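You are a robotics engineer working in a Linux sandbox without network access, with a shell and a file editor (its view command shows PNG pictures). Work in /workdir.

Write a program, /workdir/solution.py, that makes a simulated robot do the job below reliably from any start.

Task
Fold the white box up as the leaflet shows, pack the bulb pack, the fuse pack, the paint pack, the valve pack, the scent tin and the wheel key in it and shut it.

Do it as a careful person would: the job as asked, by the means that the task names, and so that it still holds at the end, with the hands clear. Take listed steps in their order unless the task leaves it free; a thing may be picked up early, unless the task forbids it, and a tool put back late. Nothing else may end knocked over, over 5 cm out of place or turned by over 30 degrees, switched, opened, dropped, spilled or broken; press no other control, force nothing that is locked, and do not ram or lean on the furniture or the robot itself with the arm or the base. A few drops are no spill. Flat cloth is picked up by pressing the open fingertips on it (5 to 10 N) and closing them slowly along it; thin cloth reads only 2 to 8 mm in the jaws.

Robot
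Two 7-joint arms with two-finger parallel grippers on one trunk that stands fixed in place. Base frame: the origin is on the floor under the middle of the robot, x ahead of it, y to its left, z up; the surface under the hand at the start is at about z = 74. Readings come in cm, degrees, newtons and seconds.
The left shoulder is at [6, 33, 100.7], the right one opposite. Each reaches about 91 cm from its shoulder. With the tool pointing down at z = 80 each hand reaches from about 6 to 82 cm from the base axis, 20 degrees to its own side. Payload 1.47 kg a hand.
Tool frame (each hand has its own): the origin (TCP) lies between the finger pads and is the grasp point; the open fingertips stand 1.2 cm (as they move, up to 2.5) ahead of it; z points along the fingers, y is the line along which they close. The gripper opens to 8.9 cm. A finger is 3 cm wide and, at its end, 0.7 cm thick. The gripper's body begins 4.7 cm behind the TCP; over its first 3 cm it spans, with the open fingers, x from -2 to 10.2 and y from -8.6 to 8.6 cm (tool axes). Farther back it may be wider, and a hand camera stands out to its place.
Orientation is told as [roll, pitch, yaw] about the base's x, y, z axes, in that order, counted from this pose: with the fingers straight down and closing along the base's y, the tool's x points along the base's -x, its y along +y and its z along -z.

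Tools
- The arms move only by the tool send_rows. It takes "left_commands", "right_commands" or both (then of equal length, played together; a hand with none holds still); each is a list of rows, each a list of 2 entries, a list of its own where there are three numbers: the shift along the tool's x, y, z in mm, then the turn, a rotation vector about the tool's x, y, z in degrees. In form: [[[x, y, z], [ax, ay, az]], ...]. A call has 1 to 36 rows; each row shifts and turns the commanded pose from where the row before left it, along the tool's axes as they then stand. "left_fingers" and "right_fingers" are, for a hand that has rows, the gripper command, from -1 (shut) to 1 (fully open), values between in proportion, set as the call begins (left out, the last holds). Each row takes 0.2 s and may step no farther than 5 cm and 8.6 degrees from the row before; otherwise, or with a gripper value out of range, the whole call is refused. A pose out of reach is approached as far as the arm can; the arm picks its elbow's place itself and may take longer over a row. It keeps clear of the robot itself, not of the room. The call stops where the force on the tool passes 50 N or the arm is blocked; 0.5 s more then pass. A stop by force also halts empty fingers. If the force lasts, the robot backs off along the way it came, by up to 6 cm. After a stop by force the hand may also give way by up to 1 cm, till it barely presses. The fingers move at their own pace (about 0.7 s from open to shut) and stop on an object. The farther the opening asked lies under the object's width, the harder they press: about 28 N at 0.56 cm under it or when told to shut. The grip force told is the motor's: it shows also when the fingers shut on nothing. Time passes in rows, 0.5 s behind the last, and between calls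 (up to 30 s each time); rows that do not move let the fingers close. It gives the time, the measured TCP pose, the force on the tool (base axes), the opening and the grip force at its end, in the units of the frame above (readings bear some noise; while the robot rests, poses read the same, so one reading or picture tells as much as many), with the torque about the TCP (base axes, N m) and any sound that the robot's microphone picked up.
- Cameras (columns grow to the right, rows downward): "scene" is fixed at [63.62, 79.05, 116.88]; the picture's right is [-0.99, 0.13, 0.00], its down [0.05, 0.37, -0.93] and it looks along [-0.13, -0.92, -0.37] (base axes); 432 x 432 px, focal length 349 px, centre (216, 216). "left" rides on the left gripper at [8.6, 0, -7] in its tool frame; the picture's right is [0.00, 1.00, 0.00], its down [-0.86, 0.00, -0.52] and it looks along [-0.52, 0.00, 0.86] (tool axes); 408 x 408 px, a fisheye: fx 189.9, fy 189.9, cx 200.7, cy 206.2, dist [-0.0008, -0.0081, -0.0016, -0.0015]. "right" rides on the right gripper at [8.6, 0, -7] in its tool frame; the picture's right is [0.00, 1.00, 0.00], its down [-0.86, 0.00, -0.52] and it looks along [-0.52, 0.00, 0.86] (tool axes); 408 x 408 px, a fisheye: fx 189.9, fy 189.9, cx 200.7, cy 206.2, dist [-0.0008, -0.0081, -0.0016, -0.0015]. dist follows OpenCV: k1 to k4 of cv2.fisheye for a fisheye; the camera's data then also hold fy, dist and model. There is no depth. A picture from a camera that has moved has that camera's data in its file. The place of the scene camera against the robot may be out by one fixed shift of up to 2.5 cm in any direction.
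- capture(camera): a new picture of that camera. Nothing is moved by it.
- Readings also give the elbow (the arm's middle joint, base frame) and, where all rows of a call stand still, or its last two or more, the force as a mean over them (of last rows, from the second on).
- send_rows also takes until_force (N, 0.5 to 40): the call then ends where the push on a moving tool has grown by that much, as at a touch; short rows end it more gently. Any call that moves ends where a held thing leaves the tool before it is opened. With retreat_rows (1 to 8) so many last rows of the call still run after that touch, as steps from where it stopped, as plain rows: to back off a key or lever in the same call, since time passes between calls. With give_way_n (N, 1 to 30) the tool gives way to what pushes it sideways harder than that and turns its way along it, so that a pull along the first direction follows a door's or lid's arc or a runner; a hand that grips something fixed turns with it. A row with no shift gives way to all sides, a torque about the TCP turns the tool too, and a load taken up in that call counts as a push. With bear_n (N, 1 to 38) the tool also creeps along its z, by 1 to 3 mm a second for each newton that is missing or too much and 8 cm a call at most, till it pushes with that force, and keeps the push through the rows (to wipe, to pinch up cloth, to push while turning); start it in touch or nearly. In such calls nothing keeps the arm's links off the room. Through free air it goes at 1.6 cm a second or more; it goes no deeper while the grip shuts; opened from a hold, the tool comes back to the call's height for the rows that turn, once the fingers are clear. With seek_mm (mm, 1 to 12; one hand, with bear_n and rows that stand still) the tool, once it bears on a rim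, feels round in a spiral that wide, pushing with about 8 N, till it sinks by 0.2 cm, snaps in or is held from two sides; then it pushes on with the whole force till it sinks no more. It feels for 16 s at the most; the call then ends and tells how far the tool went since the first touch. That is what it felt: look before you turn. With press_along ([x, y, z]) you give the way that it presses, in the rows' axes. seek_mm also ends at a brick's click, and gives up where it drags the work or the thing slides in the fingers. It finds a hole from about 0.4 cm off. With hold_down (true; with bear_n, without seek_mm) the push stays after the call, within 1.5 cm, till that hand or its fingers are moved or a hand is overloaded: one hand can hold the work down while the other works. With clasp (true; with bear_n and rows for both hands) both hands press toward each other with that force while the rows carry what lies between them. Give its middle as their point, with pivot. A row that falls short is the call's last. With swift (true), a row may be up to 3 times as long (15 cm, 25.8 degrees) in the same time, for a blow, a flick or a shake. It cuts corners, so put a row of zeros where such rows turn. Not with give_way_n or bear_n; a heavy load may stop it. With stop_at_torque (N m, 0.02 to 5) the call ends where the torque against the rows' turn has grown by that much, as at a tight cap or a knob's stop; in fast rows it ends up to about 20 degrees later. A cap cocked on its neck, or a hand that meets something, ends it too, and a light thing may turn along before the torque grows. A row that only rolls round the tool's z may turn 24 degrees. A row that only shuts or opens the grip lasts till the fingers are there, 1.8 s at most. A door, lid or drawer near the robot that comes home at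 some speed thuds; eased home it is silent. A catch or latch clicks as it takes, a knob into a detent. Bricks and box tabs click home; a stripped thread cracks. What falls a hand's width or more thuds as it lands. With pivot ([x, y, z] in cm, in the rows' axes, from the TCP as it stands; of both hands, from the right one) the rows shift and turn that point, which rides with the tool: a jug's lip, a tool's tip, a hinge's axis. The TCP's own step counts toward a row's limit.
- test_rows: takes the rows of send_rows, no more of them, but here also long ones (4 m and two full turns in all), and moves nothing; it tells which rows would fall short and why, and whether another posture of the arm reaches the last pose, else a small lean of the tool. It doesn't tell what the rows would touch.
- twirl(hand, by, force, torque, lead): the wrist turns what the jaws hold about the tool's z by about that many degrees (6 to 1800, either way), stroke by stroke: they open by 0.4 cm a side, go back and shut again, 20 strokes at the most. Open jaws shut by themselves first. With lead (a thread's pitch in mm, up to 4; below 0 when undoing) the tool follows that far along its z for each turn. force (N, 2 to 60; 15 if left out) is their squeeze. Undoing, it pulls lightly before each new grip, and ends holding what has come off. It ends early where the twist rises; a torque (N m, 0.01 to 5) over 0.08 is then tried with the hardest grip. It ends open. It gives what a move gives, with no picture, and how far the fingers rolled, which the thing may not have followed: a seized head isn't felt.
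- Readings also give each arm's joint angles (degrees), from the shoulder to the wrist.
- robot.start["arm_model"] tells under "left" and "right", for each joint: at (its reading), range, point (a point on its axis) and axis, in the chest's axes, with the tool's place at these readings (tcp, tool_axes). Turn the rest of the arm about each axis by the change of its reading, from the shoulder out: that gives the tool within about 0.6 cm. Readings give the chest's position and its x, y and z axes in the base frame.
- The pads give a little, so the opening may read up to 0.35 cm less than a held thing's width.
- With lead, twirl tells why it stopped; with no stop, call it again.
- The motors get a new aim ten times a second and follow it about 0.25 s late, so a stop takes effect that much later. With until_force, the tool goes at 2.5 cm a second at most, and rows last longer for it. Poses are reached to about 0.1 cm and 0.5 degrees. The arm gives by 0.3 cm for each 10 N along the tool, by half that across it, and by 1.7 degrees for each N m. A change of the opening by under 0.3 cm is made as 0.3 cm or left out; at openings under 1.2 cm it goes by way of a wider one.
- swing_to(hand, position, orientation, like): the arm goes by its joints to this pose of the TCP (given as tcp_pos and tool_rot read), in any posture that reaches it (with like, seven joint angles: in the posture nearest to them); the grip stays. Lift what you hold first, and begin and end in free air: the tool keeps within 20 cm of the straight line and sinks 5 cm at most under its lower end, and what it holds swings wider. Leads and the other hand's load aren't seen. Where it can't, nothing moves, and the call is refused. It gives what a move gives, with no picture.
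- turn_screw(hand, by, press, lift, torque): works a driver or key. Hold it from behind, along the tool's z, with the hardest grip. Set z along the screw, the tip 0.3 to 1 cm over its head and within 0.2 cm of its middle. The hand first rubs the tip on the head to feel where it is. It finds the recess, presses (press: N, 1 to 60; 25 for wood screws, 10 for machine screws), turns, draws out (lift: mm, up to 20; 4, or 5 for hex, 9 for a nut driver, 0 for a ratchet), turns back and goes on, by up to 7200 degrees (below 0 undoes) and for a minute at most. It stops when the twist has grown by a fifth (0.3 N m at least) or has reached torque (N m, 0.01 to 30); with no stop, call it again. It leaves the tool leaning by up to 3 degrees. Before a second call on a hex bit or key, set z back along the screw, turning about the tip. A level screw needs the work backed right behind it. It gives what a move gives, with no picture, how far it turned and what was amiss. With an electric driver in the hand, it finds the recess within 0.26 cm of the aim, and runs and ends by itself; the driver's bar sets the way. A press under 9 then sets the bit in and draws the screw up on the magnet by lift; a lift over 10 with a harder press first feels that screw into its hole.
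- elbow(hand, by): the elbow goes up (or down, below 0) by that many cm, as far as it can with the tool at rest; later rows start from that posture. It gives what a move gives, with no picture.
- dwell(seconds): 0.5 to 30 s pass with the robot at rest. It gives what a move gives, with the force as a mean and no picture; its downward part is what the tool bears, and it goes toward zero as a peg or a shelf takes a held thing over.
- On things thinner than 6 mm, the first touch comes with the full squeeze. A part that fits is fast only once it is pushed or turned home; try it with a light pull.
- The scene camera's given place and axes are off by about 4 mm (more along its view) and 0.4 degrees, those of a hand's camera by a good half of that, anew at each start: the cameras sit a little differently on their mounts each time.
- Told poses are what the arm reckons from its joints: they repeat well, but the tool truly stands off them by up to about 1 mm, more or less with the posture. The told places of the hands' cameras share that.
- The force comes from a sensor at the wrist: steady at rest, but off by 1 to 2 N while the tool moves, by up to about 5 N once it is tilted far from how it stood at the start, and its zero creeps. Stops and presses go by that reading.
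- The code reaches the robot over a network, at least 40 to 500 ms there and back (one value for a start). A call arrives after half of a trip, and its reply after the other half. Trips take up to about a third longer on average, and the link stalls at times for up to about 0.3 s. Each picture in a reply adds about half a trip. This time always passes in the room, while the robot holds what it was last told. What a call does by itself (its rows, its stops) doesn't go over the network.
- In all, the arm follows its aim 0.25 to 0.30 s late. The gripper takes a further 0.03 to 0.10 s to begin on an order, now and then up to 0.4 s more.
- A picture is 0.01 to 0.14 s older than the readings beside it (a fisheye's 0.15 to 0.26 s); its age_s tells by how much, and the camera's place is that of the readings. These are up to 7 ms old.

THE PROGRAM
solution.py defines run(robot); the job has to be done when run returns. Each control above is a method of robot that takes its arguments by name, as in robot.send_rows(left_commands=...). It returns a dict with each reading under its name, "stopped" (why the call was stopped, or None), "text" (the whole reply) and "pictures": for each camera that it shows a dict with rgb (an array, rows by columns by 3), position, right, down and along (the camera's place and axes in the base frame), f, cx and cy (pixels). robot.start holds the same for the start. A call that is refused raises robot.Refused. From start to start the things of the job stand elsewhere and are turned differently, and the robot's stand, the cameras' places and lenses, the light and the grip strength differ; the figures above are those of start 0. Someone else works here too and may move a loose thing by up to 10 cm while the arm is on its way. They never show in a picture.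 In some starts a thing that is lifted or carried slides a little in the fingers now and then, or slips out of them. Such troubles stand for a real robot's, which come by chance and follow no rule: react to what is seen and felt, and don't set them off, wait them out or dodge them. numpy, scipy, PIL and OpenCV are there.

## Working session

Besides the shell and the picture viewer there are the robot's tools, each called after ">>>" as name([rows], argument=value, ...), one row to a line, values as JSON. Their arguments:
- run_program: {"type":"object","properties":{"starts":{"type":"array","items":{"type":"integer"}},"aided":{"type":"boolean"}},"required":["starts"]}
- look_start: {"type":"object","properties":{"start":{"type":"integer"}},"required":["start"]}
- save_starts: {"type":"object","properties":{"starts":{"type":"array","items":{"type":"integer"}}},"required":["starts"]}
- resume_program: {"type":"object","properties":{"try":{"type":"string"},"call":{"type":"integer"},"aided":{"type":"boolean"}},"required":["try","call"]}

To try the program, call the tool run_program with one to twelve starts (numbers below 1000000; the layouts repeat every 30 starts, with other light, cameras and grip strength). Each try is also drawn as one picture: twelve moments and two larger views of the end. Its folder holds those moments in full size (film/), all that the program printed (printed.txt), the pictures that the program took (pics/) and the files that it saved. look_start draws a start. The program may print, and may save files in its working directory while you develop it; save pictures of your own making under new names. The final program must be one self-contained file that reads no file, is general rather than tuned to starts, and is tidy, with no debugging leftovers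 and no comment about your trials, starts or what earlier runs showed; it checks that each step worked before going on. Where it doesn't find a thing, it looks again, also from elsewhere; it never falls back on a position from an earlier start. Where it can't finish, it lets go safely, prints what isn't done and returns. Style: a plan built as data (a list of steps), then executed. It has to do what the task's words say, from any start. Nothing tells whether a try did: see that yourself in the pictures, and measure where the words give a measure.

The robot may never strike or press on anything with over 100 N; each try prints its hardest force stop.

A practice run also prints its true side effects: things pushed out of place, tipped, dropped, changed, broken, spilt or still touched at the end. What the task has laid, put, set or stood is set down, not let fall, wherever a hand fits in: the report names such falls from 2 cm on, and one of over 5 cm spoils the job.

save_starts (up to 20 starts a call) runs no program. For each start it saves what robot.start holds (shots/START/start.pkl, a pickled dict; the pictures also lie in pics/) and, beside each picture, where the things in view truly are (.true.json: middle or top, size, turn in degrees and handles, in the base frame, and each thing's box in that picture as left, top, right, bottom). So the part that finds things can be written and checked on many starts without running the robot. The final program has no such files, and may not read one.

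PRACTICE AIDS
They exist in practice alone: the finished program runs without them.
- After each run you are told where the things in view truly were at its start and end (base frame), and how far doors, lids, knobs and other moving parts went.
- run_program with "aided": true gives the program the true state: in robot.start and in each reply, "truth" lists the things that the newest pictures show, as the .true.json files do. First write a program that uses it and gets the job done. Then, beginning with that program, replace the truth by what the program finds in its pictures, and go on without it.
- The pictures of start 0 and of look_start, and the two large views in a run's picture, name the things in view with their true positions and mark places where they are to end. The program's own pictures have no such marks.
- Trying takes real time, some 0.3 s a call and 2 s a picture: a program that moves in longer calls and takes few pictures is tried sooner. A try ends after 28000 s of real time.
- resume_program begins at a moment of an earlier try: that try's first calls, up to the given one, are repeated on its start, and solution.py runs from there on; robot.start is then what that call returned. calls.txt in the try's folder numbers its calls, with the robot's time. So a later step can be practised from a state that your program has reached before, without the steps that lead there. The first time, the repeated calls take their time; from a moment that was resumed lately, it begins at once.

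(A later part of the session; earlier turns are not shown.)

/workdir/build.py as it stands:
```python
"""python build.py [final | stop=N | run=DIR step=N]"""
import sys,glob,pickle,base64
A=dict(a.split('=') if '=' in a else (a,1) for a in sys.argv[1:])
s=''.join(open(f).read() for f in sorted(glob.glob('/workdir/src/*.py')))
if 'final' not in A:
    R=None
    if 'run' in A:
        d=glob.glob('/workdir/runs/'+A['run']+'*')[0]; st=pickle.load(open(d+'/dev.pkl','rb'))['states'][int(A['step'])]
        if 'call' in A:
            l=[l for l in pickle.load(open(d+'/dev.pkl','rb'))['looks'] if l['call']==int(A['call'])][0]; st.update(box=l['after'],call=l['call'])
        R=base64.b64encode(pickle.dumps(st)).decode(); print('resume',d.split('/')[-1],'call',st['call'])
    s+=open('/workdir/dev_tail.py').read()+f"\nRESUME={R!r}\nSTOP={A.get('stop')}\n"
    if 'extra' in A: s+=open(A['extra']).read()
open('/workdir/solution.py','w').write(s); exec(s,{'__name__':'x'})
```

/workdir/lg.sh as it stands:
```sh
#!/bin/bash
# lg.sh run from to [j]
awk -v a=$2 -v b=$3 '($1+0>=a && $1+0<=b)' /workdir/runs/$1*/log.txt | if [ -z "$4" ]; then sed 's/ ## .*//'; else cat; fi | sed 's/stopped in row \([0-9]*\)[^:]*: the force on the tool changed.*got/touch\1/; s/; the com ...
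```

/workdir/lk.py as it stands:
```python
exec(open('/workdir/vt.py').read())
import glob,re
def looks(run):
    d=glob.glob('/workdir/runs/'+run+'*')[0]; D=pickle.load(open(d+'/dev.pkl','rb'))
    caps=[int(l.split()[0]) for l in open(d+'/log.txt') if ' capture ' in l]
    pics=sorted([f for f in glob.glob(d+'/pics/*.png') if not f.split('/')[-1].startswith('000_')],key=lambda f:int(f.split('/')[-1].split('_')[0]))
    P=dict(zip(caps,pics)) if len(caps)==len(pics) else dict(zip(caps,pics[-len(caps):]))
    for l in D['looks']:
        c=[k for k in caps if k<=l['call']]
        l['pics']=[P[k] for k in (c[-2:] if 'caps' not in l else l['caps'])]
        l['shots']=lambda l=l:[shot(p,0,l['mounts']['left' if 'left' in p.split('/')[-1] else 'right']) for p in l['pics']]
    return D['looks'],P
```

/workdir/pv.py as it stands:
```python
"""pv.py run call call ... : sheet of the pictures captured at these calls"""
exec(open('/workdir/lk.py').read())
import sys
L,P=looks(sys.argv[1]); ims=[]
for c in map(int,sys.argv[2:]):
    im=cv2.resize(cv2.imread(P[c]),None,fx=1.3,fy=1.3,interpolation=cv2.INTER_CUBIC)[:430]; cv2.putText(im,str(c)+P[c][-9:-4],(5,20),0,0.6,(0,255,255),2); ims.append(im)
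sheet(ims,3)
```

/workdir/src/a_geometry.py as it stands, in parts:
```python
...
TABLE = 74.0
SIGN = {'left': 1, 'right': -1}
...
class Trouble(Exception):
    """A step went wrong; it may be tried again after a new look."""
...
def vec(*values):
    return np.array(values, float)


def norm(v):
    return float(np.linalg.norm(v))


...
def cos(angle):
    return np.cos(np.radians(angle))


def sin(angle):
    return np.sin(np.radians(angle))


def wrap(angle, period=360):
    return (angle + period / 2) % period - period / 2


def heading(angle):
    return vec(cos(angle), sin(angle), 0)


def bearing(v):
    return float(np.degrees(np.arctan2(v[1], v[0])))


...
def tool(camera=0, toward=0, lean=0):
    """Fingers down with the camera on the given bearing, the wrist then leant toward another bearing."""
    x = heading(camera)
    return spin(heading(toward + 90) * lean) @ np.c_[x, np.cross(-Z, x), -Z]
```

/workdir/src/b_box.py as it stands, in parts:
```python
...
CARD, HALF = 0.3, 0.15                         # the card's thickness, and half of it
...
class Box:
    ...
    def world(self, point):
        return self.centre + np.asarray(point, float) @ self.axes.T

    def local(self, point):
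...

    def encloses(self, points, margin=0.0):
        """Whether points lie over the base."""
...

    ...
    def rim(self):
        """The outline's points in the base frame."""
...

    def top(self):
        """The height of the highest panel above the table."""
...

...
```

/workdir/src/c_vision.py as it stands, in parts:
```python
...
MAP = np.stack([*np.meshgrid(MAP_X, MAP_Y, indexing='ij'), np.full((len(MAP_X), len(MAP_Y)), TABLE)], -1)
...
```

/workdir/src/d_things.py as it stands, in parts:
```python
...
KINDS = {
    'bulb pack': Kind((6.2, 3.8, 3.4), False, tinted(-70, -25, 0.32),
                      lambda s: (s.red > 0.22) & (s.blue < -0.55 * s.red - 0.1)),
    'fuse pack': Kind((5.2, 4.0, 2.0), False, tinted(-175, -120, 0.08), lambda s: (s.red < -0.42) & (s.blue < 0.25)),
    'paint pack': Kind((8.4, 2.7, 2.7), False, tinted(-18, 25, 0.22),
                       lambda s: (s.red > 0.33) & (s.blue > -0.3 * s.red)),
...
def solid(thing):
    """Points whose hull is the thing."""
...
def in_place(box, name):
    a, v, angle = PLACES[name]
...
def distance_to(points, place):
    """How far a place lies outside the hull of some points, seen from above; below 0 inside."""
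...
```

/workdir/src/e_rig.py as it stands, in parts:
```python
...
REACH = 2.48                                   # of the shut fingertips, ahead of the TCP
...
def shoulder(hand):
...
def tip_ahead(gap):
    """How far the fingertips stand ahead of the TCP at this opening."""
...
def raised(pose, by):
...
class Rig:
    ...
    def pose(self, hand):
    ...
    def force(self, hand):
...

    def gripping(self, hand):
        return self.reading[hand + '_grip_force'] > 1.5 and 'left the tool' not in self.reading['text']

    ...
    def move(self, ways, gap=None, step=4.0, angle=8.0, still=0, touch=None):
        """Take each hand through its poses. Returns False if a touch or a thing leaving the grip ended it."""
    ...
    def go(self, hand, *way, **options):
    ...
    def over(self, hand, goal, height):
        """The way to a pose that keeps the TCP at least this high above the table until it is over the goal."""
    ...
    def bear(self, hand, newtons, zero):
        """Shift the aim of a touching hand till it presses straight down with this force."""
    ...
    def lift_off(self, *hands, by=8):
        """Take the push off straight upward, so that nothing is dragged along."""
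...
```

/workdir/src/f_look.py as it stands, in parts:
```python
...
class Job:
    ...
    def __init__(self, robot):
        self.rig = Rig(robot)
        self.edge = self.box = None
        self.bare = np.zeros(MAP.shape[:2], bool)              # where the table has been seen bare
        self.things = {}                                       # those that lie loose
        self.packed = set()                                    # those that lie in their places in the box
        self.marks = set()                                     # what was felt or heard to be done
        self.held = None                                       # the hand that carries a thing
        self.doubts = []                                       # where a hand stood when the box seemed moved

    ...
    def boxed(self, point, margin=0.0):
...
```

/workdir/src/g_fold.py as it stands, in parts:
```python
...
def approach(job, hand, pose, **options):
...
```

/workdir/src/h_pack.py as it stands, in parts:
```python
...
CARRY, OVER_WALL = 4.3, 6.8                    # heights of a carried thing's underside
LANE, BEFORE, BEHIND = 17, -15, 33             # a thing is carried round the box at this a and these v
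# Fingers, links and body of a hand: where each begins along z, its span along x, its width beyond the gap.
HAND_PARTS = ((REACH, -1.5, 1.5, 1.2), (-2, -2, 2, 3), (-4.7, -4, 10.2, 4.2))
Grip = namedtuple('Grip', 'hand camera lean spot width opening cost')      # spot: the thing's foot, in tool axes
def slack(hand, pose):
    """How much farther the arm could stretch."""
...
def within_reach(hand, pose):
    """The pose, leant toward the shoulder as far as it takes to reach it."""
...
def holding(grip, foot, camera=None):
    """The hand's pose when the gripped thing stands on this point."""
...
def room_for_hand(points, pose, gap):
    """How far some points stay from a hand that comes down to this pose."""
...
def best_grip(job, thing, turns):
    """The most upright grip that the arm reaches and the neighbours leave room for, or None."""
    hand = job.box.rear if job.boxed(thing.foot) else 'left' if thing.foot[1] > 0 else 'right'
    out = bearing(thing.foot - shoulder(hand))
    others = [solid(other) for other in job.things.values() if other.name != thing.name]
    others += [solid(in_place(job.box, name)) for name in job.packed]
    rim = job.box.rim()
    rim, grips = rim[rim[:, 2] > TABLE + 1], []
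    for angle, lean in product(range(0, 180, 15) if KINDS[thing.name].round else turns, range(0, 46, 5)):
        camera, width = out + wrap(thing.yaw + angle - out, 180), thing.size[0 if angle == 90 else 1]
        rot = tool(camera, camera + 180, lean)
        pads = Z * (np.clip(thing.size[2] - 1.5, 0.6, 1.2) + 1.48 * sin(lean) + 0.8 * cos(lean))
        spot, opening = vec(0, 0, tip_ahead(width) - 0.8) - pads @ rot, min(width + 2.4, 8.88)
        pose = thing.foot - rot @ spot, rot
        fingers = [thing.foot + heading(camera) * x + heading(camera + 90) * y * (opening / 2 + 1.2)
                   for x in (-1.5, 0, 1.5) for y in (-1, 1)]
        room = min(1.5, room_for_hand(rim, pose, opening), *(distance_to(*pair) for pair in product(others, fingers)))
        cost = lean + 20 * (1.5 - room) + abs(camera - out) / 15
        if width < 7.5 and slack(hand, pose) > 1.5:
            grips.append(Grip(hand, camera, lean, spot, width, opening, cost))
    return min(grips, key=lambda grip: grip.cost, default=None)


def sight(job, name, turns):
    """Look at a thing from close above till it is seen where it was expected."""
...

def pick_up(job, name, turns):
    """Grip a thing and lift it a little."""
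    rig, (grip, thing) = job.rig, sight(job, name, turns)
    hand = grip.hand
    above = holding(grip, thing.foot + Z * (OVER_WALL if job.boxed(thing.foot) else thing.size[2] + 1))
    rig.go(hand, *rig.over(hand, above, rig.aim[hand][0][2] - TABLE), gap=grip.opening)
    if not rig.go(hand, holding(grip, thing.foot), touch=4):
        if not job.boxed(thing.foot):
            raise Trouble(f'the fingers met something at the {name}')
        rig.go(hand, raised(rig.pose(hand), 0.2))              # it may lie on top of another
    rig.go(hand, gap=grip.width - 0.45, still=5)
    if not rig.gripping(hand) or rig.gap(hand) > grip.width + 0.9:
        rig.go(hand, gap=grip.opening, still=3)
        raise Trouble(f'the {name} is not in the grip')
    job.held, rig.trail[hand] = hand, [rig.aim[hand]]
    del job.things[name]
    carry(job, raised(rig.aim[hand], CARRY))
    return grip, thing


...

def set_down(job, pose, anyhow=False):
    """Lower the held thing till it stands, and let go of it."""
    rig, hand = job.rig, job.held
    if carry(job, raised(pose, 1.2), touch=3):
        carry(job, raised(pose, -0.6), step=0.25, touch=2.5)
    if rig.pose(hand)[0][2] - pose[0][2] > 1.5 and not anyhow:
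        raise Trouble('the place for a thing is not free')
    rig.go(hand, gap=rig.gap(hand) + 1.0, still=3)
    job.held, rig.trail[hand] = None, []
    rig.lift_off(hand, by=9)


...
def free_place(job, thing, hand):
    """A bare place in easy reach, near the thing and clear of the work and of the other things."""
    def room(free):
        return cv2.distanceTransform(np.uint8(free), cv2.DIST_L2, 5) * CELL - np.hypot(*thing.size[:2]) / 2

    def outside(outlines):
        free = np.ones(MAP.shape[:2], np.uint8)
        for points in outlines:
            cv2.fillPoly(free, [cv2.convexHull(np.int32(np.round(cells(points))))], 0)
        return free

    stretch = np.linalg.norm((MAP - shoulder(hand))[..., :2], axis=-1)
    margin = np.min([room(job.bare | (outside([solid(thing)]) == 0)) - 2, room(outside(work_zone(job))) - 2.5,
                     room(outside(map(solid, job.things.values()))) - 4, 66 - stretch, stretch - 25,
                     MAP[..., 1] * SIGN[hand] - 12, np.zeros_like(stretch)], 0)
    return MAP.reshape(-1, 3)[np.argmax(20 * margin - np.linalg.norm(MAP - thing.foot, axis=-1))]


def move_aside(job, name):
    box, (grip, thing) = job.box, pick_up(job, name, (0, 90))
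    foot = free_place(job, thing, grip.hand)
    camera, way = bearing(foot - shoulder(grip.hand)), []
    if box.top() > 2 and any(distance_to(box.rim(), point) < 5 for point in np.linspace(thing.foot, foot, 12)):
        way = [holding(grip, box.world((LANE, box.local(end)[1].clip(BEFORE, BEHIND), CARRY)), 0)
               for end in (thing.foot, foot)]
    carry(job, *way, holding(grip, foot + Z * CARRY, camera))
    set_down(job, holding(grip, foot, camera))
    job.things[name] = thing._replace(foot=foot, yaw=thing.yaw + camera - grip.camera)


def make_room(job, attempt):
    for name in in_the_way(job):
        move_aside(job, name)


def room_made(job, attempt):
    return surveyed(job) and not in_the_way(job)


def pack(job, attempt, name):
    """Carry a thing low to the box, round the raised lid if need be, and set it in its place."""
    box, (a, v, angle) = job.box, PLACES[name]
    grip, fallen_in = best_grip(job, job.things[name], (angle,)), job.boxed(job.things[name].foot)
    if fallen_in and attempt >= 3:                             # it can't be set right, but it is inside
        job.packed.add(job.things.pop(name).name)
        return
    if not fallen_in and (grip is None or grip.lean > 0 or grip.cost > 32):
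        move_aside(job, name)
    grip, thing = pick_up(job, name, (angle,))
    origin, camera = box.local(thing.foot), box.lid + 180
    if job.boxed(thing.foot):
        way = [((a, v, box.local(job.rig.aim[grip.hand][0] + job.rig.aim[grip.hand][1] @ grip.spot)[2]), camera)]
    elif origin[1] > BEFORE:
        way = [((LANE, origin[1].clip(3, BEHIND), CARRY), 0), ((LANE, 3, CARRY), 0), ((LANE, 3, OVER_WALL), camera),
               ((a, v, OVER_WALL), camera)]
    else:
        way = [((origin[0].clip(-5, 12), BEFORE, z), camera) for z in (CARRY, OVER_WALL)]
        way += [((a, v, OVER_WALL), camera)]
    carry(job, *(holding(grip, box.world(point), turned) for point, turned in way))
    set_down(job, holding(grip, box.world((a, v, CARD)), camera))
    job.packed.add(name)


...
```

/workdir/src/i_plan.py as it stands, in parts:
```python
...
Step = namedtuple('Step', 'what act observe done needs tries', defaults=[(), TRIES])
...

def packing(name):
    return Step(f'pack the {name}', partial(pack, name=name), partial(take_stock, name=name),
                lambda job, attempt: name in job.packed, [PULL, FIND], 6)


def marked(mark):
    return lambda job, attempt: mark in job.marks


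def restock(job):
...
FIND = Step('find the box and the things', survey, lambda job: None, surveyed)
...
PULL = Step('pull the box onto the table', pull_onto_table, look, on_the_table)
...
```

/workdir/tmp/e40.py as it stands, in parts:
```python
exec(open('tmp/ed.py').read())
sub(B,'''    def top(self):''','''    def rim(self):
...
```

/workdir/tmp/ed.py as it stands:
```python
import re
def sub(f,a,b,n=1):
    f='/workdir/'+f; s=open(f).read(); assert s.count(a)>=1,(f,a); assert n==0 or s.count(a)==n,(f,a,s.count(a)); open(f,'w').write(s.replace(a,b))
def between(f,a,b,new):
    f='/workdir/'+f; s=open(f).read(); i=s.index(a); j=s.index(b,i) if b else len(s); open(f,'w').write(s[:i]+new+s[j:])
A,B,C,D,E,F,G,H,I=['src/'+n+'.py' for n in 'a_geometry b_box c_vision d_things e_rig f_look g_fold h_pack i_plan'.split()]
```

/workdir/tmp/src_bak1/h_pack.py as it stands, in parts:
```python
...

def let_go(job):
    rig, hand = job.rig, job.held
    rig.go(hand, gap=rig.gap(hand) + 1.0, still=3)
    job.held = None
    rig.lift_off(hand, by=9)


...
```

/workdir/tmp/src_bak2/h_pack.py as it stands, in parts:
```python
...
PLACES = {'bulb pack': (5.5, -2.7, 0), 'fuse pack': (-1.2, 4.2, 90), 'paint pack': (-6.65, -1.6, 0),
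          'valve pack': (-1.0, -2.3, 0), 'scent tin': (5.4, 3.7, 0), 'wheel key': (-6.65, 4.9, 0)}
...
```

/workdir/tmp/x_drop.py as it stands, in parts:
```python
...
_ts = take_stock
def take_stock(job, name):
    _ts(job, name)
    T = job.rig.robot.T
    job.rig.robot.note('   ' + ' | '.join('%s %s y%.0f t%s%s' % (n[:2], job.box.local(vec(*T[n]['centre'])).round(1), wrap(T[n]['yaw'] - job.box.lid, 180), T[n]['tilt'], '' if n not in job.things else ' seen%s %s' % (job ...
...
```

```bash
cd /workdir && cat > tmp/e41.py <<'E'
exec(open('tmp/ed.py').read())
sub(E,'''    def gripping(self, hand):
        return self.reading[hand + '_grip_force'] > 1.5 and''','''    def gripping(self, hand, newtons=1.5):
        return self.reading[hand + '_grip_force'] > newtons and''')
sub(H,'''# Fingers, links and body''','''HEADROOM = 4.3                                 # under the shut lid
# Fingers, links and body''')
sub(H,'''        pads = Z * (np.clip(thing.size[2] - 1.5, 0.6, 1.2) + 1.48 * sin(lean) + 0.8 * cos(lean))
''','''        pads = Z * (np.interp(thing.size[2], (2.1, 2.7, 4, 9), (0.6, 1.2, 1.2, 6)) + 1.48 * sin(lean) + 0.8 * cos(lean))
''')
between(H,"def pick_up(job, name, turns):","def set_down",'''def pick_up(job, grip, thing):
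    """Grip a thing and lift it a little."""
    rig, hand = job.rig, grip.hand
    above = holding(grip, thing.foot + Z * (OVER_WALL if job.boxed(thing.foot) else min(thing.size[2], 4) + 1))
    rig.go(hand, *rig.over(hand, above, rig.aim[hand][0][2] - TABLE), gap=grip.opening)
    if not rig.go(hand, holding(grip, thing.foot), touch=4):
        if not job.boxed(thing.foot):
            raise Trouble(f'the fingers met something at the {thing.name}')
        rig.go(hand, raised(rig.pose(hand), 0.2))              # it may lie on top of another
    for gap in np.arange(grip.width - 0.45, min(thing.size) - 0.9, -0.4):
        rig.go(hand, gap=gap, still=5)
        if rig.gripping(hand, 6):
            break
    if not rig.gripping(hand, 6) or rig.gap(hand) > grip.width + 0.9:
        rig.go(hand, gap=grip.opening, still=3)
        raise Trouble(f'the {thing.name} is not in the grip')
    job.held, rig.trail[hand] = hand, [rig.aim[hand]]
    del job.things[thing.name]
    carry(job, raised(rig.aim[hand], CARRY))


def let_go(job):
    rig, hand = job.rig, job.held
    job.held, rig.trail[hand] = None, []
    rig.go(hand, gap=rig.gap(hand) + 1.0, still=3)


def carry(job, *way, step=3, touch=None):
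    """Move the held thing. Returns False if a touch ended the move."""
    rig, hand = job.rig, job.held
    arrived = rig.go(hand, *(within_reach(hand, pose) for pose in way), step=step, touch=touch)
    if not rig.gripping(hand):
        let_go(job)
        raise Trouble('a thing slipped out of the fingers')
    return arrived


''')
sub(H,'''    rig.go(hand, gap=rig.gap(hand) + 1.0, still=3)
    job.held, rig.trail[hand] = None, []
    rig.lift_off(hand, by=9)''','''    let_go(job)
    rig.lift_off(hand, by=9)''')
between(H,"def move_aside(job, name):","def make_room",'''def move_aside(job, name):
    """Move a thing to a free place on the table. One that stands on end is laid down there."""
    box, (grip, thing) = job.box, sight(job, name, (0, 90))
    pick_up(job, grip, thing)
    foot, (a, v, _) = free_place(job, thing, grip.hand), box.local(thing.foot)
    camera, way = bearing(foot - shoulder(grip.hand)), []
    if job.boxed(thing.foot):
        way += [((a, v, OVER_WALL), grip.camera), ((LANE, min(v, 3), OVER_WALL), grip.camera)]
    if box.top() > 2 and any(distance_to(box.rim(), point) < 5 for point in np.linspace(thing.foot, foot, 12)):
        way += [((LANE, end.clip(BEFORE, BEHIND), CARRY), 0) for end in (v, box.local(foot)[1])]
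    carry(job, *(holding(grip, box.world(point), turned) for point, turned in way),
          holding(grip, foot + Z * CARRY, camera))
    if thing.size[2] > HEADROOM:
        thing, grip = thing._replace(size=KINDS[name].size), grip._replace(lean=grip.lean + 55)
        carry(job, holding(grip, foot + Z * CARRY, camera))
        set_down(job, holding(grip, foot + Z * 1.3, camera))
    else:
        set_down(job, holding(grip, foot, camera))
    job.things[name] = thing._replace(foot=foot, yaw=thing.yaw + camera - grip.camera)


''')
between(H,"def pack(job, attempt, name):","def take_stock",'''def handy(job, name):
    """Whether a thing can go into the box as it lies."""
    thing = job.things[name]
    grip = best_grip(job, thing, PLACES[name][2:])
    return grip and grip.lean == 0 and grip.cost < 32 and thing.size[2] < HEADROOM and not job.boxed(thing.foot)


def put_in(job, grip, thing):
    """Carry a thing low to the box, round the raised lid if need be, and set it in its place."""
    box, place = job.box, PLACES[thing.name][:2]
    (a, v, _), camera = box.local(thing.foot), box.lid + 180
    if v > BEFORE:
        way = [((LANE, v.clip(3, BEHIND), CARRY), 0), ((LANE, 3, CARRY), 0), ((LANE, 3, OVER_WALL), camera)]
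    else:
        way = [((a.clip(-5, 12), BEFORE, z), camera) for z in (CARRY, OVER_WALL)]
    pick_up(job, grip, thing)
    carry(job, *(holding(grip, box.world(point), turned) for point, turned in way + [((*place, OVER_WALL), camera)]))
    set_down(job, holding(grip, box.world((*place, CARD)), camera))
    job.packed.add(thing.name)


def pack(job, attempt, name):
    if attempt >= 4 and job.boxed(job.things[name].foot):      # it can't be set right, but it is inside
        return job.packed.add(job.things.pop(name).name)
    for _ in range(3):
        if handy(job, name):
            grip, thing = sight(job, name, PLACES[name][2:])
            if handy(job, name):
                return put_in(job, grip, thing)
        move_aside(job, name)


''')
E
python tmp/e41.py; sed -n '/^def take_stock/,$p' src/h_pack.py; python build.py run=056_start36 step=16 extra=tmp/x_drop.py
```

```text
def take_stock(job, name):
    """See whether a thing lies in its place. If it isn't seen anywhere, what was felt counts."""
    shots = look(job, {'back wall': 30})
    felt, place = name in job.packed, in_place(job.box, name)
    job.packed.discard(name)
    job.things.pop(name, None)
    if name not in job.note_things(shots, [name]):
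        survey(job)
    if felt and norm(job.things.get(name, place).foot - place.foot) < 2:
        job.things.pop(name, None)
        job.packed.add(name)
resume 056_start36 call 396
```

```bash
cd /workdir && python - <<'E'
exec(open('tmp/ed.py').read())
sub(H,'''    margin = np.min([room(job.bare''','''    sideways = MAP[..., 1] * SIGN[hand] - (30 if thing.size[2] > HEADROOM else 12)
    margin = np.min([room(job.bare''')
sub(H,"MAP[..., 1] * SIGN[hand] - 12, np.zeros_like(stretch)]","sideways, np.zeros_like(stretch)]")
E
python build.py run=056_start36 step=16 extra=tmp/x_drop.py
```

```text
resume 056_start36 call 396
```

>>> resume_program(try="056_start36", call=396, aided=true)

```text
start 36: the program ran to its end; ended at 1138 s after 173 calls; force stops 0; side effects: ws good fuses was dropped, not set down; fuse pack was let fall 6 cm into its place; picture: runs/059_start36/film.png
truly, at the start (base frame, cm): white box middle [61.3, 2.9, 74.1], turned -23.0 degrees; bulb pack middle [68.7, -33.4, 75.7], turned -169.0 degrees; white box inside top [61.3, 3.1, 74.3], turned -23.0 degrees; fuse pack middle [49.6, -23.8, 75.0], turned 19.0 degrees; paint pack middle [54.1, -40.2, 75.3], turned 73.0 degrees; valve pack middle [65.2, 52.1, 75.1], turned -35.0 degrees; scent tin middle [71.4, 36.8, 75.3], turned 44.0 degrees; wheel key middle [48.5, 43.8, 75.8], turned -66.0 degrees; white box left lid wing middle [58.9, 26.7, 74.1], turned to 0.0 degrees (shut 90.0, open 0.0); white box inner wall middle [55.0, -11.8, 74.1], turned to 0.0 degrees (shut 90.0, open 0.0); white box left front ear middle [45.5, -2.0, 74.1], turned to -0.0 degrees (shut 90.0, open 0.0); white box wall top middle [56.0, -9.3, 74.1], turned to -0.0 degrees (shut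 90.0, open 0.0); white box lid flap middle [73.2, 30.7, 74.1], turned to 0.0 degrees (shut 90.0, open 0.0); white box lid middle [69.4, 21.9, 74.1], turned to 0.0 degrees (shut 90.0, open 0.0); white box left back ear middle [53.9, 17.5, 74.1], turned to 0.0 degrees (shut 90.0, open 0.0); white box front wall middle [57.1, -6.8, 74.1], turned to -0.0 degrees (shut 90.0, open 0.0)
truly, at the end (base frame, cm): white box middle [52.8, -9.0, 74.1], turned 0.0 degrees; bulb pack middle [58.2, -11.6, 76.2], turned -90.0 degrees; white box inside top [52.8, -8.8, 74.3], turned 0.0 degrees; fuse pack middle [58.6, -5.2, 75.3], turned -180.0 degrees; paint pack middle [59.4, -48.0, 75.3], turned -16.0 degrees; valve pack middle [65.2, 52.1, 75.1], turned -35.0 degrees; scent tin middle [65.0, 41.5, 75.3], turned 51.0 degrees; wheel key middle [48.5, 43.8, 75.8], turned -66.0 degrees; white box lid flap middle [52.9, 14.9, 88.4], turned to 57.0 degrees (shut 90.0, open 0.0); white box left lid wing middle [43.1, 8.1, 83.5], turned to 89.2 degrees (shut 90.0, open 0.0); white box wall top middle [52.8, -16.9, 79.0], turned to 88.8 degrees (shut 90.0, open 0.0); white box lid middle [52.9, 9.0, 81.8], turned to -0.8 degrees (shut 90.0, open 0.0); white box front wall middle [52.8, -17.2, 76.6], turned to 89.4 degrees (shut 90.0, open 0.0); white box inner wall middle [52.8, -16.5, 76.6], turned to 90.3 degrees (shut 90.0, open 0.0); white box right lid wing middle [62.5, 8.1, 83.5], turned to 91.3 degrees (shut 90.0, open 0.0); white box left side middle [42.6, -9.0, 76.6], turned to 89.2 degrees (shut 90.0, open 0.0)
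truly, parts that move: white box left lid wing turns from 90 (shut) to 0 (open) degrees: 0 at the start, 0 to 89.3 on the way, 89.2 at the end; white box inner wall turns from 90 (shut) to 0 (open) degrees: 0 at the start, 0 to 91.2 on the way, 90.3 at the end; white box left front ear turns from 90 (shut) to 0 (open) degrees: -0 at the start, -0 to -0 on the way, -0 at the end; white box wall top turns from 90 (shut) to 0 (open) degrees: -0 at the start, -0 to 89.4 on the way, 88.8 at the end; white box lid flap turns from 90 (shut) to 0 (open) degrees: 0 at the start, 0 to 57 on the way, 57 at the end; white box lid turns from 90 (shut) to 0 (open) degrees: 0 at the start, -0.8 to 0 on the way, -0.8 at the end; white box left back ear turns from 90 (shut) to 0 (open) degrees: 0 at the start, 0 to 85.2 on the way, 84.8 at the end; white box front wall turns from 90 (shut) to 0 (open) degrees: -0 at the start, -0 to 89.5 on the way, 89.4 at the end
FAILED at 17 pack the fuse pack t=1138 troubles 5
```

```bash
cd /workdir && cut -c1-330 runs/059_start36/notes.txt
```

```text
  INJECT drop at [ 7.12 -5.78 10.46]
  TROUBLE at 9: a thing slipped out of the fingers
   bu [ 7.2 -2.6  3.4] y-5 t90 seen[ 7.8 -3.4] (6.2, 3.8, 3.4)
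[16 c14 t806] pack the bulb pack ag0.63 (11.6 -8.8 89.8) FW=90/89 WT=90/89 IW=90/90 BW=41/41 FL=57/57 fS=90 fFE=90 fBE=85 fW=93 nS=90/89 nFE=90 nBE=85/85 nW=84/89
   bu [ 5.5 -2.5  2.2] y0 t90
[16 c65 t904] pack the bulb pack ag0.65 (11.6 -8.8 89.8) fFE=90/90 in:b
  INJECT drop at [5.72 3.74 9.68]
  TROUBLE at 74: a thing slipped out of the fingers
   bu [ 5.5 -2.5  2.2] y0 t90 | fu [5.9 3.9 1.3] y-90 t0 seen[5.9 4.1] (5.2, 4.0, 2.0)
[17 c83 t943] pack the fuse pack ag0.67 (11.6 -8.9 89.8) fW=93/91 in:b
  TROUBLE at 100: the fuse pack is not in the grip
   bu [ 5.3 -2.6  2.2] y-0 t90 | fu [5.8 3.8 1.3] y-89 t0 seen[5.9 4.1] (5.2, 4.0, 2.0)
[17 c106 t997] pack the fuse pack ag0.67 (11.7 -8.9 89.4)  in:b
  TROUBLE at 123: the fuse pack is not in the grip
   bu [ 5.3 -2.6  2.2] y-1 t90 | fu [5.8 3.8 1.3] y-90 t0 seen[5.8 4.1] (5.2, 4.0, 2.0)
[17 c131 t1055] pack the fuse pack ag0.68 (11.7 -8.9 88.7)  in:b
  TROUBLE at 148: the fuse pack is not in the grip
   bu [ 5.4 -2.6  2.2] y-0 t90 | fu [5.7 3.8 1.3] y-89 t0 seen[5.8 4.1] (5.2, 4.0, 2.0)
[17 c154 t1111] pack the fuse pack ag0.64 (9.6 -9.0 89.0) BW=38/38 fS=90/89 in:b
[17 c163 t1127] pull the box onto th ag0.68 (11.6 -9.0 89.7)  in:b
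   bu [ 5.4 -2.6  2.2] y0 t90 | fu [5.7 3.8 1.3] y-90 t0 seen[5.8 4.1] (5.2, 4.0, 2.0)
[17 c166 t1130] pack the fuse pack ag0.67 (11.6 -9.0 89.6)  in:b
   bu [ 5.4 -2.6  2.2] y0 t90 | fu [5.7 3.8 1.3] y-90 t0 seen[5.8 4.1] (5.2, 4.0, 2.0)
[17 c169 t1132] pack the fuse pack ag0.66 (11.6 -9.0 89.6)  in:b
FAILED at 17 pack the fuse pack
```

```bash
cd /workdir && W=200 ./lg.sh 059 84 102 | sed -E 's/\| r p.*g0.0\/[0-9.]*//' ; W=200 ./lg.sh 059 132 151 | sed -E 's/\| r p.*g0.0\/[0-9.]*//'; python pv.py 059 82 86 28 2>&1 | tail -1
```

```text
84 t=946 l p[46.01, 21.97, 104.97] F[-0.1, 1.0, -0.6] g0.0/22.6 | r* p[41.93, -42.06, 100.99] F[-0.3, 0.2, -0.2] g0.0/22.4 
85 t=949 l* p[50.17, -4.97, 96.93] F[-0.4, 1.0, 0.1] g6.4/0.0  
86 capture {'camera': 'left'}
87 t=954 l* p[58.86, -4.99, 84.05] F[-0.3, 0.8, 0.9] g7.6/0.1  
88 t=956 l* p[58.85, -4.98, 80.61] F[-0.1, 0.7, 0.5] g7.6/0.1  touch2
89 t=957 l* p[58.76, -4.9, 80.68] F[-0.3, 0.7, 0.1] g7.6/0.2  
90 t=959 l* p[59.05, -5.02, 81.16] F[1.1, 0.6, 4.2] g4.84/1.3  
91 t=961 l* p[59.07, -5.03, 81.21] F[0.9, 0.6, 5.0] g4.4/1.1  
92 t=963 l* p[59.05, -4.99, 81.22] F[1.3, 0.1, 5.8] g4.05/1.5  
93 t=965 l* p[59.16, -4.96, 81.28] F[1.4, 1.1, 5.6] g3.6/2.3  
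94 t=967 l* p[59.06, -5.02, 81.3] F[-0.4, 1.9, 6.7] g3.12/0.4  
95 t=969 l* p[58.82, -4.93, 80.74] F[-0.4, 0.5, -0.2] g2.72/0.2  
96 t=970 l* p[58.82, -4.93, 80.74] F[-0.5, 0.4, -0.2] g2.32/0.1  
97 t=972 l* p[58.82, -4.93, 80.74] F[-0.4, 0.5, -0.2] g1.92/0.1  
98 t=974 l* p[58.82, -4.93, 80.74] F[-0.5, 0.4, -0.1] g1.53/0.0  
99 t=976 l* p[58.82, -4.93, 80.74] F[-0.4, 0.4, -0.2] g1.12/0.1  
100 t=978 l* p[58.8, -4.93, 80.73] F[-0.4, 0.5, -0.1] g7.6/0.1  
101 t=985 l* p[58.8, -4.93, 80.73] F[-0.3, 0.5, -0.3] g7.6/0.0  
102 t=993 l* p[58.82, -4.91, 96.75] F[-0.5, 0.5, -0.8] g7.6/0.1  
132 t=1059 l p[46.03, 21.97, 104.98] F[-0.1, 0.7, 0.1] g0.0/22.0 | r* p[41.91, -42.07, 101.09] F[-0.7, -0.3, 0.1] g0.0/22.8 
133 t=1062 l* p[50.47, -4.95, 96.4] F[-0.2, 0.6, -0.2] g6.4/0.0  
134 capture {'camera': 'left'}
135 t=1066 l* p[59.13, -5.25, 84.05] F[-0.3, 0.8, 0.2] g7.6/0.1  
136 t=1069 l* p[59.21, -5.23, 80.54] F[-1.4, 0.7, 1.4] g7.6/0.0  touch2
137 t=1070 l* p[59.16, -5.14, 80.68] F[-0.3, 1.0, -0.3] g7.6/0.0  
138 t=1072 l* p[59.41, -5.19, 81.17] F[1.2, 0.8, 4.7] g4.76/1.1  
139 t=1074 l* p[59.44, -5.21, 81.22] F[0.7, 1.5, 5.4] g4.4/1.7  
140 t=1076 l* p[59.42, -5.25, 81.25] F[1.1, 1.2, 5.2] g3.96/1.5  
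141 t=1078 l* p[59.43, -5.22, 81.25] F[1.6, 0.8, 5.3] g3.6/1.7  
142 t=1080 l* p[59.42, -5.23, 81.29] F[1.5, 1.1, 6.5] g3.16/1.0  
143 t=1082 l* p[59.43, -5.18, 81.32] F[1.5, 0.6, 5.9] g2.8/0.9  
144 t=1084 l* p[59.4, -5.21, 81.33] F[-0.2, 2.1, 6.8] g2.32/0.1  
145 t=1085 l* p[59.41, -5.19, 81.32] F[1.2, 1.4, 7.1] g1.96/1.3  
146 t=1087 l* p[59.47, -5.2, 81.33] F[1.3, 1.4, 7.2] g1.6/1.0  
147 t=1089 l* p[59.39, -5.23, 81.33] F[1.2, 1.0, 5.7] g1.2/0.4  
148 t=1092 l* p[59.38, -5.23, 81.36] F[-0.5, 0.4, 0.0] g7.64/0.0  
149 t=1099 l* p[59.38, -5.23, 81.36] F[-0.6, 0.4, -0.1] g7.64/0.0  
150 t=1107 l* p[59.05, -5.07, 96.35] F[-0.3, 0.9, 0.1] g7.64/0.0  
151 t=1108 l p[59.03, -5.07, 96.36] F[-0.1, 1.0, -0.1] g7.69/0.1 | r* p[41.95, -42.03, 101.06] F[-0.3, -0.2, 0.0] g0.0/22.8 
KeyError: 82
```

```bash
cd /workdir && cat > tmp/e42.py <<'E'
exec(open('tmp/ed.py').read())
sub(F,'''        self.doubts = []  ''','''        self.missed = []                                       # grips that failed on things in the box
        self.doubts = []  ''')
between(H,"    for angle, lean in product(range(0, 180, 15) if KINDS","    return min(grips, key",'''    angles = range(0, 180, 15) if KINDS[thing.name].round else turns
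    for angle, lean, play in product(angles, range(0, 46, 5), (2.4, 1.1)):
        camera, width = out + wrap(thing.yaw + angle - out, 180), thing.size[0 if angle == 90 else 1]
        rot = tool(camera, camera + 180, lean)
        pads = np.interp(thing.size[2], (2.1, 2.7, 4, 9), (0.6, 1.2, 1.2, 6)) + 1.48 * sin(lean) + 0.8 * cos(lean)
        spot, opening = vec(0, 0, tip_ahead(width) - 0.8) - pads * rot[2], min(width + play, 8.88)
        pose = thing.foot - rot @ spot, rot
        fingers = [thing.foot + heading(camera) * x + heading(camera + 90) * y * (opening / 2 + 1.2)
                   for x in (-1.5, 0, 1.5) for y in (-1, 1)]
        room = min(1.5, room_for_hand(rim, pose, opening), *(distance_to(*pair) for pair in product(others, fingers)))
        misses = sum(name == thing.name and abs(wrap(camera - tried, 180)) < 20 for name, tried in job.missed)
        cost = lean + 20 * (1.5 - room) + 10 * (play < 2) + 25 * misses + abs(camera - out) / 15
        if width < 7.5 and slack(hand, pose) > 1.5:
            grips.append(Grip(hand, camera, lean, spot, width, opening, cost))
''')
between(H,"    if not rig.go(hand, holding(grip, thing.foot), touch=4):","    for gap in np.arange",'''    if job.boxed(thing.foot):
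        job.missed.append((thing.name, grip.camera))
    if not rig.go(hand, holding(grip, thing.foot), touch=4):
        if not job.boxed(thing.foot) or rig.pose(hand)[0][2] - tip_ahead(grip.opening) > TABLE + HEADROOM:
            raise Trouble(f'the fingers met something at the {thing.name}')
        rig.go(hand, raised(rig.pose(hand), 0.2))              # it may lie on top of another
''')
sub(H,"    job.held, rig.trail[hand] = hand, [rig.aim[hand]]\n","    job.held, job.missed, rig.trail[hand] = hand, [], [rig.aim[hand]]\n")
E
python tmp/e42.py; python build.py run=056_start36 step=16 extra=tmp/x_drop.py
```

```text
resume 056_start36 call 396
```

>>> resume_program(try="056_start36", call=396, aided=true)

```text
start 36: the program ran to its end; ended at 1117 s after 163 calls; force stops 0; side effects: ws good fuses was dropped, not set down; fuse pack was let fall 6 cm into its place; picture: runs/060_start36/film.png
truly, at the start (base frame, cm): white box middle [61.3, 2.9, 74.1], turned -23.0 degrees; bulb pack middle [68.7, -33.4, 75.7], turned -169.0 degrees; white box inside top [61.3, 3.1, 74.3], turned -23.0 degrees; fuse pack middle [49.6, -23.8, 75.0], turned 19.0 degrees; paint pack middle [54.1, -40.2, 75.3], turned 73.0 degrees; valve pack middle [65.2, 52.1, 75.1], turned -35.0 degrees; scent tin middle [71.4, 36.8, 75.3], turned 44.0 degrees; wheel key middle [48.5, 43.8, 75.8], turned -66.0 degrees; white box left lid wing middle [58.9, 26.7, 74.1], turned to 0.0 degrees (shut 90.0, open 0.0); white box inner wall middle [55.0, -11.8, 74.1], turned to 0.0 degrees (shut 90.0, open 0.0); white box left front ear middle [45.5, -2.0, 74.1], turned to -0.0 degrees (shut 90.0, open 0.0); white box wall top middle [56.0, -9.3, 74.1], turned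 to -0.0 degrees (shut 90.0, open 0.0); white box lid flap middle [73.2, 30.7, 74.1], turned to 0.0 degrees (shut 90.0, open 0.0); white box lid middle [69.4, 21.9, 74.1], turned to 0.0 degrees (shut 90.0, open 0.0); white box left back ear middle [53.9, 17.5, 74.1], turned to 0.0 degrees (shut 90.0, open 0.0); white box front wall middle [57.1, -6.8, 74.1], turned to -0.0 degrees (shut 90.0, open 0.0)
truly, at the end (base frame, cm): white box middle [53.0, -9.0, 74.1], turned 0.0 degrees; bulb pack middle [58.4, -11.8, 76.2], turned -90.0 degrees; white box inside top [53.0, -8.8, 74.3], turned 0.0 degrees; fuse pack middle [58.8, -5.1, 75.3], turned 175.0 degrees; paint pack middle [59.4, -48.0, 75.3], turned -16.0 degrees; valve pack middle [65.2, 52.1, 75.1], turned -35.0 degrees; scent tin middle [65.0, 41.5, 75.3], turned 51.0 degrees; wheel key middle [48.5, 43.8, 75.8], turned -66.0 degrees; white box lid flap middle [53.1, 14.3, 89.0], turned to 57.0 degrees (shut 90.0, open 0.0); white box left lid wing middle [43.3, 7.8, 83.8], turned to 89.3 degrees (shut 90.0, open 0.0); white box lid middle [53.0, 8.7, 82.2], turned to -0.2 degrees (shut 90.0, open 0.0); white box wall top middle [52.9, -16.8, 79.0], turned to 89.2 degrees (shut 90.0, open 0.0); white box front wall middle [52.9, -17.1, 76.6], turned to 89.4 degrees (shut 90.0, open 0.0); white box inner wall middle [52.9, -16.4, 76.6], turned to 89.9 degrees (shut 90.0, open 0.0); white box right lid wing middle [62.7, 7.7, 83.8], turned to 91.4 degrees (shut 90.0, open 0.0); white box left side middle [42.8, -8.9, 76.6], turned to 89.2 degrees (shut 90.0, open 0.0)
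truly, parts that move: white box left lid wing turns from 90 (shut) to 0 (open) degrees: 0 at the start, 0 to 89.3 on the way, 89.3 at the end; white box inner wall turns from 90 (shut) to 0 (open) degrees: 0 at the start, 0 to 89.9 on the way, 89.9 at the end; white box left front ear turns from 90 (shut) to 0 (open) degrees: -0 at the start, -0 to -0 on the way, -0 at the end; white box wall top turns from 90 (shut) to 0 (open) degrees: -0 at the start, -0 to 89.2 on the way, 89.2 at the end; white box lid flap turns from 90 (shut) to 0 (open) degrees: 0 at the start, 0 to 57 on the way, 57 at the end; white box lid turns from 90 (shut) to 0 (open) degrees: 0 at the start, -0.2 to 0 on the way, -0.2 at the end; white box left back ear turns from 90 (shut) to 0 (open) degrees: 0 at the start, 0 to 85.2 on the way, 85.1 at the end; white box front wall turns from 90 (shut) to 0 (open) degrees: -0 at the start, -0 to 89.4 on the way, 89.4 at the end
FAILED at 17 pack the fuse pack t=1117 troubles 5
```

```bash
cd /workdir && cut -c1-330 runs/060_start36/notes.txt
```

```text
  INJECT drop at [ 7.12 -5.78 10.46]
  TROUBLE at 9: a thing slipped out of the fingers
   bu [ 7.1 -2.3  3.4] y-5 t90 seen[ 7.6 -3.2] (6.2, 3.8, 3.4)
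[16 c14 t806] pack the bulb pack ag0.63 (11.6 -8.9 89.8) FW=90/89 WT=90/89 IW=90/90 BW=41/41 FL=57/57 fS=90 fFE=90 fBE=84 fW=93 nS=90/89 nFE=90 nBE=84/85 nW=84/89
   bu [ 5.4 -2.7  2.2] y0 t90
[16 c69 t912] pack the bulb pack ag0.66 (11.6 -8.9 89.8) fFE=90/90 in:b
  INJECT drop at [5.72 3.74 9.68]
  TROUBLE at 78: a thing slipped out of the fingers
   bu [ 5.4 -2.7  2.2] y0 t90 | fu [5.7 3.9 1.3] y85 t0 seen[5.8 4.2] (5.2, 4.0, 2.0)
[17 c85 t950] pack the fuse pack ag0.68 (11.7 -8.8 89.8) fW=93/91 in:b
  TROUBLE at 102: the fuse pack is not in the grip
   bu [ 5.4 -2.7  2.2] y0 t90 | fu [5.8 3.9 1.3] y85 t0 seen[5.9 4.2] (5.2, 4.0, 2.0)
[17 c108 t1004] pack the fuse pack ag0.67 (11.7 -8.9 89.7)  in:b
  TROUBLE at 122: the fuse pack is not in the grip
   bu [ 5.4 -2.9  2.2] y0 t90 | fu [5.8 3.9 1.3] y85 t0 seen[5.8 4.1] (5.2, 4.0, 2.0)
[17 c128 t1050] pack the fuse pack ag0.67 (11.7 -8.9 89.7)  in:b
  TROUBLE at 145: the fuse pack is not in the grip
   bu [ 5.4 -2.8  2.2] y0 t90 | fu [5.7 3.9 1.3] y85 t0 seen[5.8 4.1] (5.2, 4.0, 2.0)
[17 c153 t1106] pack the fuse pack ag0.67 (11.7 -8.9 89.6)  in:b
   bu [ 5.4 -2.9  2.2] y0 t90 | fu [5.7 3.8 1.3] y85 t0 seen[5.9 4.1] (5.2, 4.0, 2.0)
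[17 c156 t1109] pack the fuse pack ag0.68 (11.7 -8.9 89.6)  in:b
   bu [ 5.4 -2.9  2.2] y0 t90 | fu [5.7 3.8 1.3] y85 t0 seen[5.8 4.1] (5.2, 4.0, 2.0)
[17 c159 t1112] pack the fuse pack ag0.68 (11.7 -8.9 89.6)  in:b
FAILED at 17 pack the fuse pack
```

```bash
cd /workdir && W=200 ./lg.sh 060 86 137 | sed -E 's/\| r p.*g0.0\/[0-9.]*//' | grep -v "g[123]\.[0-9]*/0" ; python pv.py 060 84 88 111 2>&1 | tail -1
```

```text
86 t=953 l p[48.37, 18.13, 99.98] F[-0.2, 0.7, -0.2] g0.0/22.4 | r* p[42.03, -42.03, 101.0] F[-0.3, -0.3, 0.0] g0.0/23.0 
87 t=956 l* p[50.17, -4.01, 97.02] F[-0.3, 0.8, 0.1] g5.04/0.1  
88 capture {'camera': 'left'}
89 t=960 l* p[58.84, -4.94, 84.03] F[-0.7, 0.8, -0.4] g6.24/0.1  
90 t=963 l* p[58.91, -5.01, 80.15] F[-0.1, 0.9, 1.0] g6.29/0.4  touch2
91 t=964 l* p[58.85, -5.0, 80.34] F[-0.4, 0.5, 0.0] g6.24/0.0  
92 t=966 l* p[58.84, -5.01, 80.33] F[-0.6, 0.7, 0.0] g4.76/0.0  
93 t=968 l* p[58.85, -5.01, 80.33] F[-0.6, 0.7, 0.0] g4.35/0.0  
102 t=985 l* p[58.84, -5.01, 80.33] F[-0.4, 0.7, 0.0] g6.31/0.0  
103 t=992 l* p[58.85, -5.01, 80.33] F[-0.6, 0.5, -0.2] g6.31/0.0  
104 t=1000 l* p[58.86, -4.89, 96.96] F[-0.7, 0.7, -0.5] g6.31/0.1  
105 t=1001 l p[58.89, -4.87, 96.99] F[-0.5, 0.9, 0.3] g6.31/0.1 | r* p[42.04, -41.99, 101.06] F[-0.4, 0.0, -0.2] g0.0/22.9 
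106 t=1004 l* p[48.44, 18.21, 99.88] F[-0.3, 1.0, 0.1] g0.0/22.6 | r* p[47.51, -10.8, 91.09] F[-0.3, -0.2, -0.2] g0.0/22.8 
107 capture {'camera': 'right'}
108 capture {'camera': 'left'}
109 t=1008 l p[48.45, 18.21, 99.88] F[-0.5, 0.7, 0.1] g0.0/22.5 | r* p[42.05, -42.01, 101.06] F[-0.4, 0.0, -0.2] g0.0/23.0 
110 t=1011 l* p[50.38, -3.91, 96.76] F[-0.4, 0.8, -0.1] g5.08/0.0  
111 capture {'camera': 'left'}
112 t=1014 l* p[58.85, -5.05, 84.16] F[-0.4, 0.4, 0.0] g5.08/0.0  
113 t=1017 l* p[58.85, -5.03, 79.53] F[0.0, 0.6, 0.0] g5.08/0.2  touch2
114 t=1018 l* p[58.82, -5.04, 79.69] F[-0.6, 0.6, -0.1] g5.08/0.1  
122 t=1034 l* p[58.81, -5.02, 79.66] F[-0.2, 0.8, -0.2] g5.08/0.1  
123 t=1042 l* p[58.81, -5.02, 79.66] F[-0.1, 0.7, -0.1] g5.08/0.0  
124 t=1046 l* p[58.8, -5.05, 96.57] F[-0.1, 0.8, -0.4] g5.08/0.0  
125 t=1046 l p[58.8, -5.02, 96.64] F[-0.1, 1.0, -0.1] g5.08/0.0 | r* p[42.05, -42.01, 101.06] F[-0.4, -0.2, 0.1] g0.0/23.3 
126 t=1050 l* p[48.54, 18.04, 99.99] F[-0.5, 0.5, -0.2] g0.0/21.5 | r* p[47.53, -10.92, 91.1] F[-0.5, -0.2, -0.1] g0.0/22.5 
127 capture {'camera': 'right'}
128 capture {'camera': 'left'}
129 t=1054 l p[48.53, 18.05, 99.98] F[-0.7, 0.6, -0.1] g0.0/21.5 | r* p[42.02, -42.0, 101.09] F[-0.5, -0.4, 0.1] g0.0/22.4 
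130 t=1057 l* p[50.27, -4.16, 96.72] F[-0.3, 0.8, -0.1] g5.12/0.0  
131 capture {'camera': 'left'}
132 t=1061 l* p[58.92, -5.12, 83.91] F[-0.3, 0.6, 0.1] g6.31/0.2  
133 t=1064 l* p[58.88, -5.08, 80.18] F[-0.7, 0.5, 0.6] g6.31/0.1  touch2
134 t=1064 l* p[58.9, -5.07, 80.38] F[-0.1, 0.7, 0.0] g6.31/0.1  
135 t=1066 l* p[58.9, -5.08, 80.39] F[-0.1, 0.7, -0.1] g4.8/0.0  
136 t=1068 l* p[58.9, -5.08, 80.39] F[-0.1, 0.7, -0.1] g4.33/0.2  
KeyError: 84
```

```bash
cd /workdir && cat > tmp/e43.py <<'E'
exec(open('tmp/ed.py').read())
sub(H,"((REACH, -1.5, 1.5, 1.2), (-2, -2, 2, 3), (-4.7, -4, 10.2, 4.2))","((REACH, -1.5, 1.5, 1.4), (-3, -2, 2, 3), (-4.7, -4, 10.2, 4.2))")
between(H,"def pack(job, attempt, name):","    for _ in range(3):",'''def slide_free(job, name):
    """Slide a thing that has fallen into the box under a fingertip, to where the fingers get round it."""
    rig, box, thing = job.rig, job.box, job.things[name]
    others = [solid(in_place(box, other)) for other in job.packed]

    def cost(shift):
        slid = thing._replace(foot=thing.foot + shift)
        grip, points = best_grip(job, slid, (0, 90)), solid(slid)
        free = all(distance_to(*pair) > -0.3 for pair in product(others, points)) and box.encloses(points).all()
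        return (grip.cost if grip and free else 200) + 3 * norm(shift)

    shift = min((heading(angle) * length for length in (0, 2, 4) for angle in range(0, 360, 45)), key=cost)
    if norm(shift) > 0:
        hand, rot = box.rear, tool(box.lid + 180)
        approach(job, hand, (thing.foot + Z * 12, rot), gap=0, still=1)
        zero = rig.force(hand)
        if not rig.go(hand, (thing.foot + Z * 4, rot), touch=3):
            rig.bear(hand, 6, zero)
            rig.go(hand, (rig.aim[hand][0] + shift * 1.15, rot), step=0.5)
            job.things[name] = thing._replace(foot=thing.foot + shift)
        rig.lift_off(hand)


def pack(job, attempt, name):
    if job.boxed(job.things[name].foot):
        slide_free(job, name)
''')
between(I,"def packing(name):","def marked",'''def packing(name):
    """In the end a thing that has fallen into the box is left where it lies."""
    def done(job, attempt):
        return name in job.packed or attempt > 5 and name in job.things and job.boxed(job.things[name].foot)

    return Step(f'pack the {name}', partial(pack, name=name), partial(take_stock, name=name), done, [PULL, FIND], 7)


''')
E
python tmp/e43.py; python build.py run=056_start36 step=16 extra=tmp/x_drop.py
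```

```text
resume 056_start36 call 396
```

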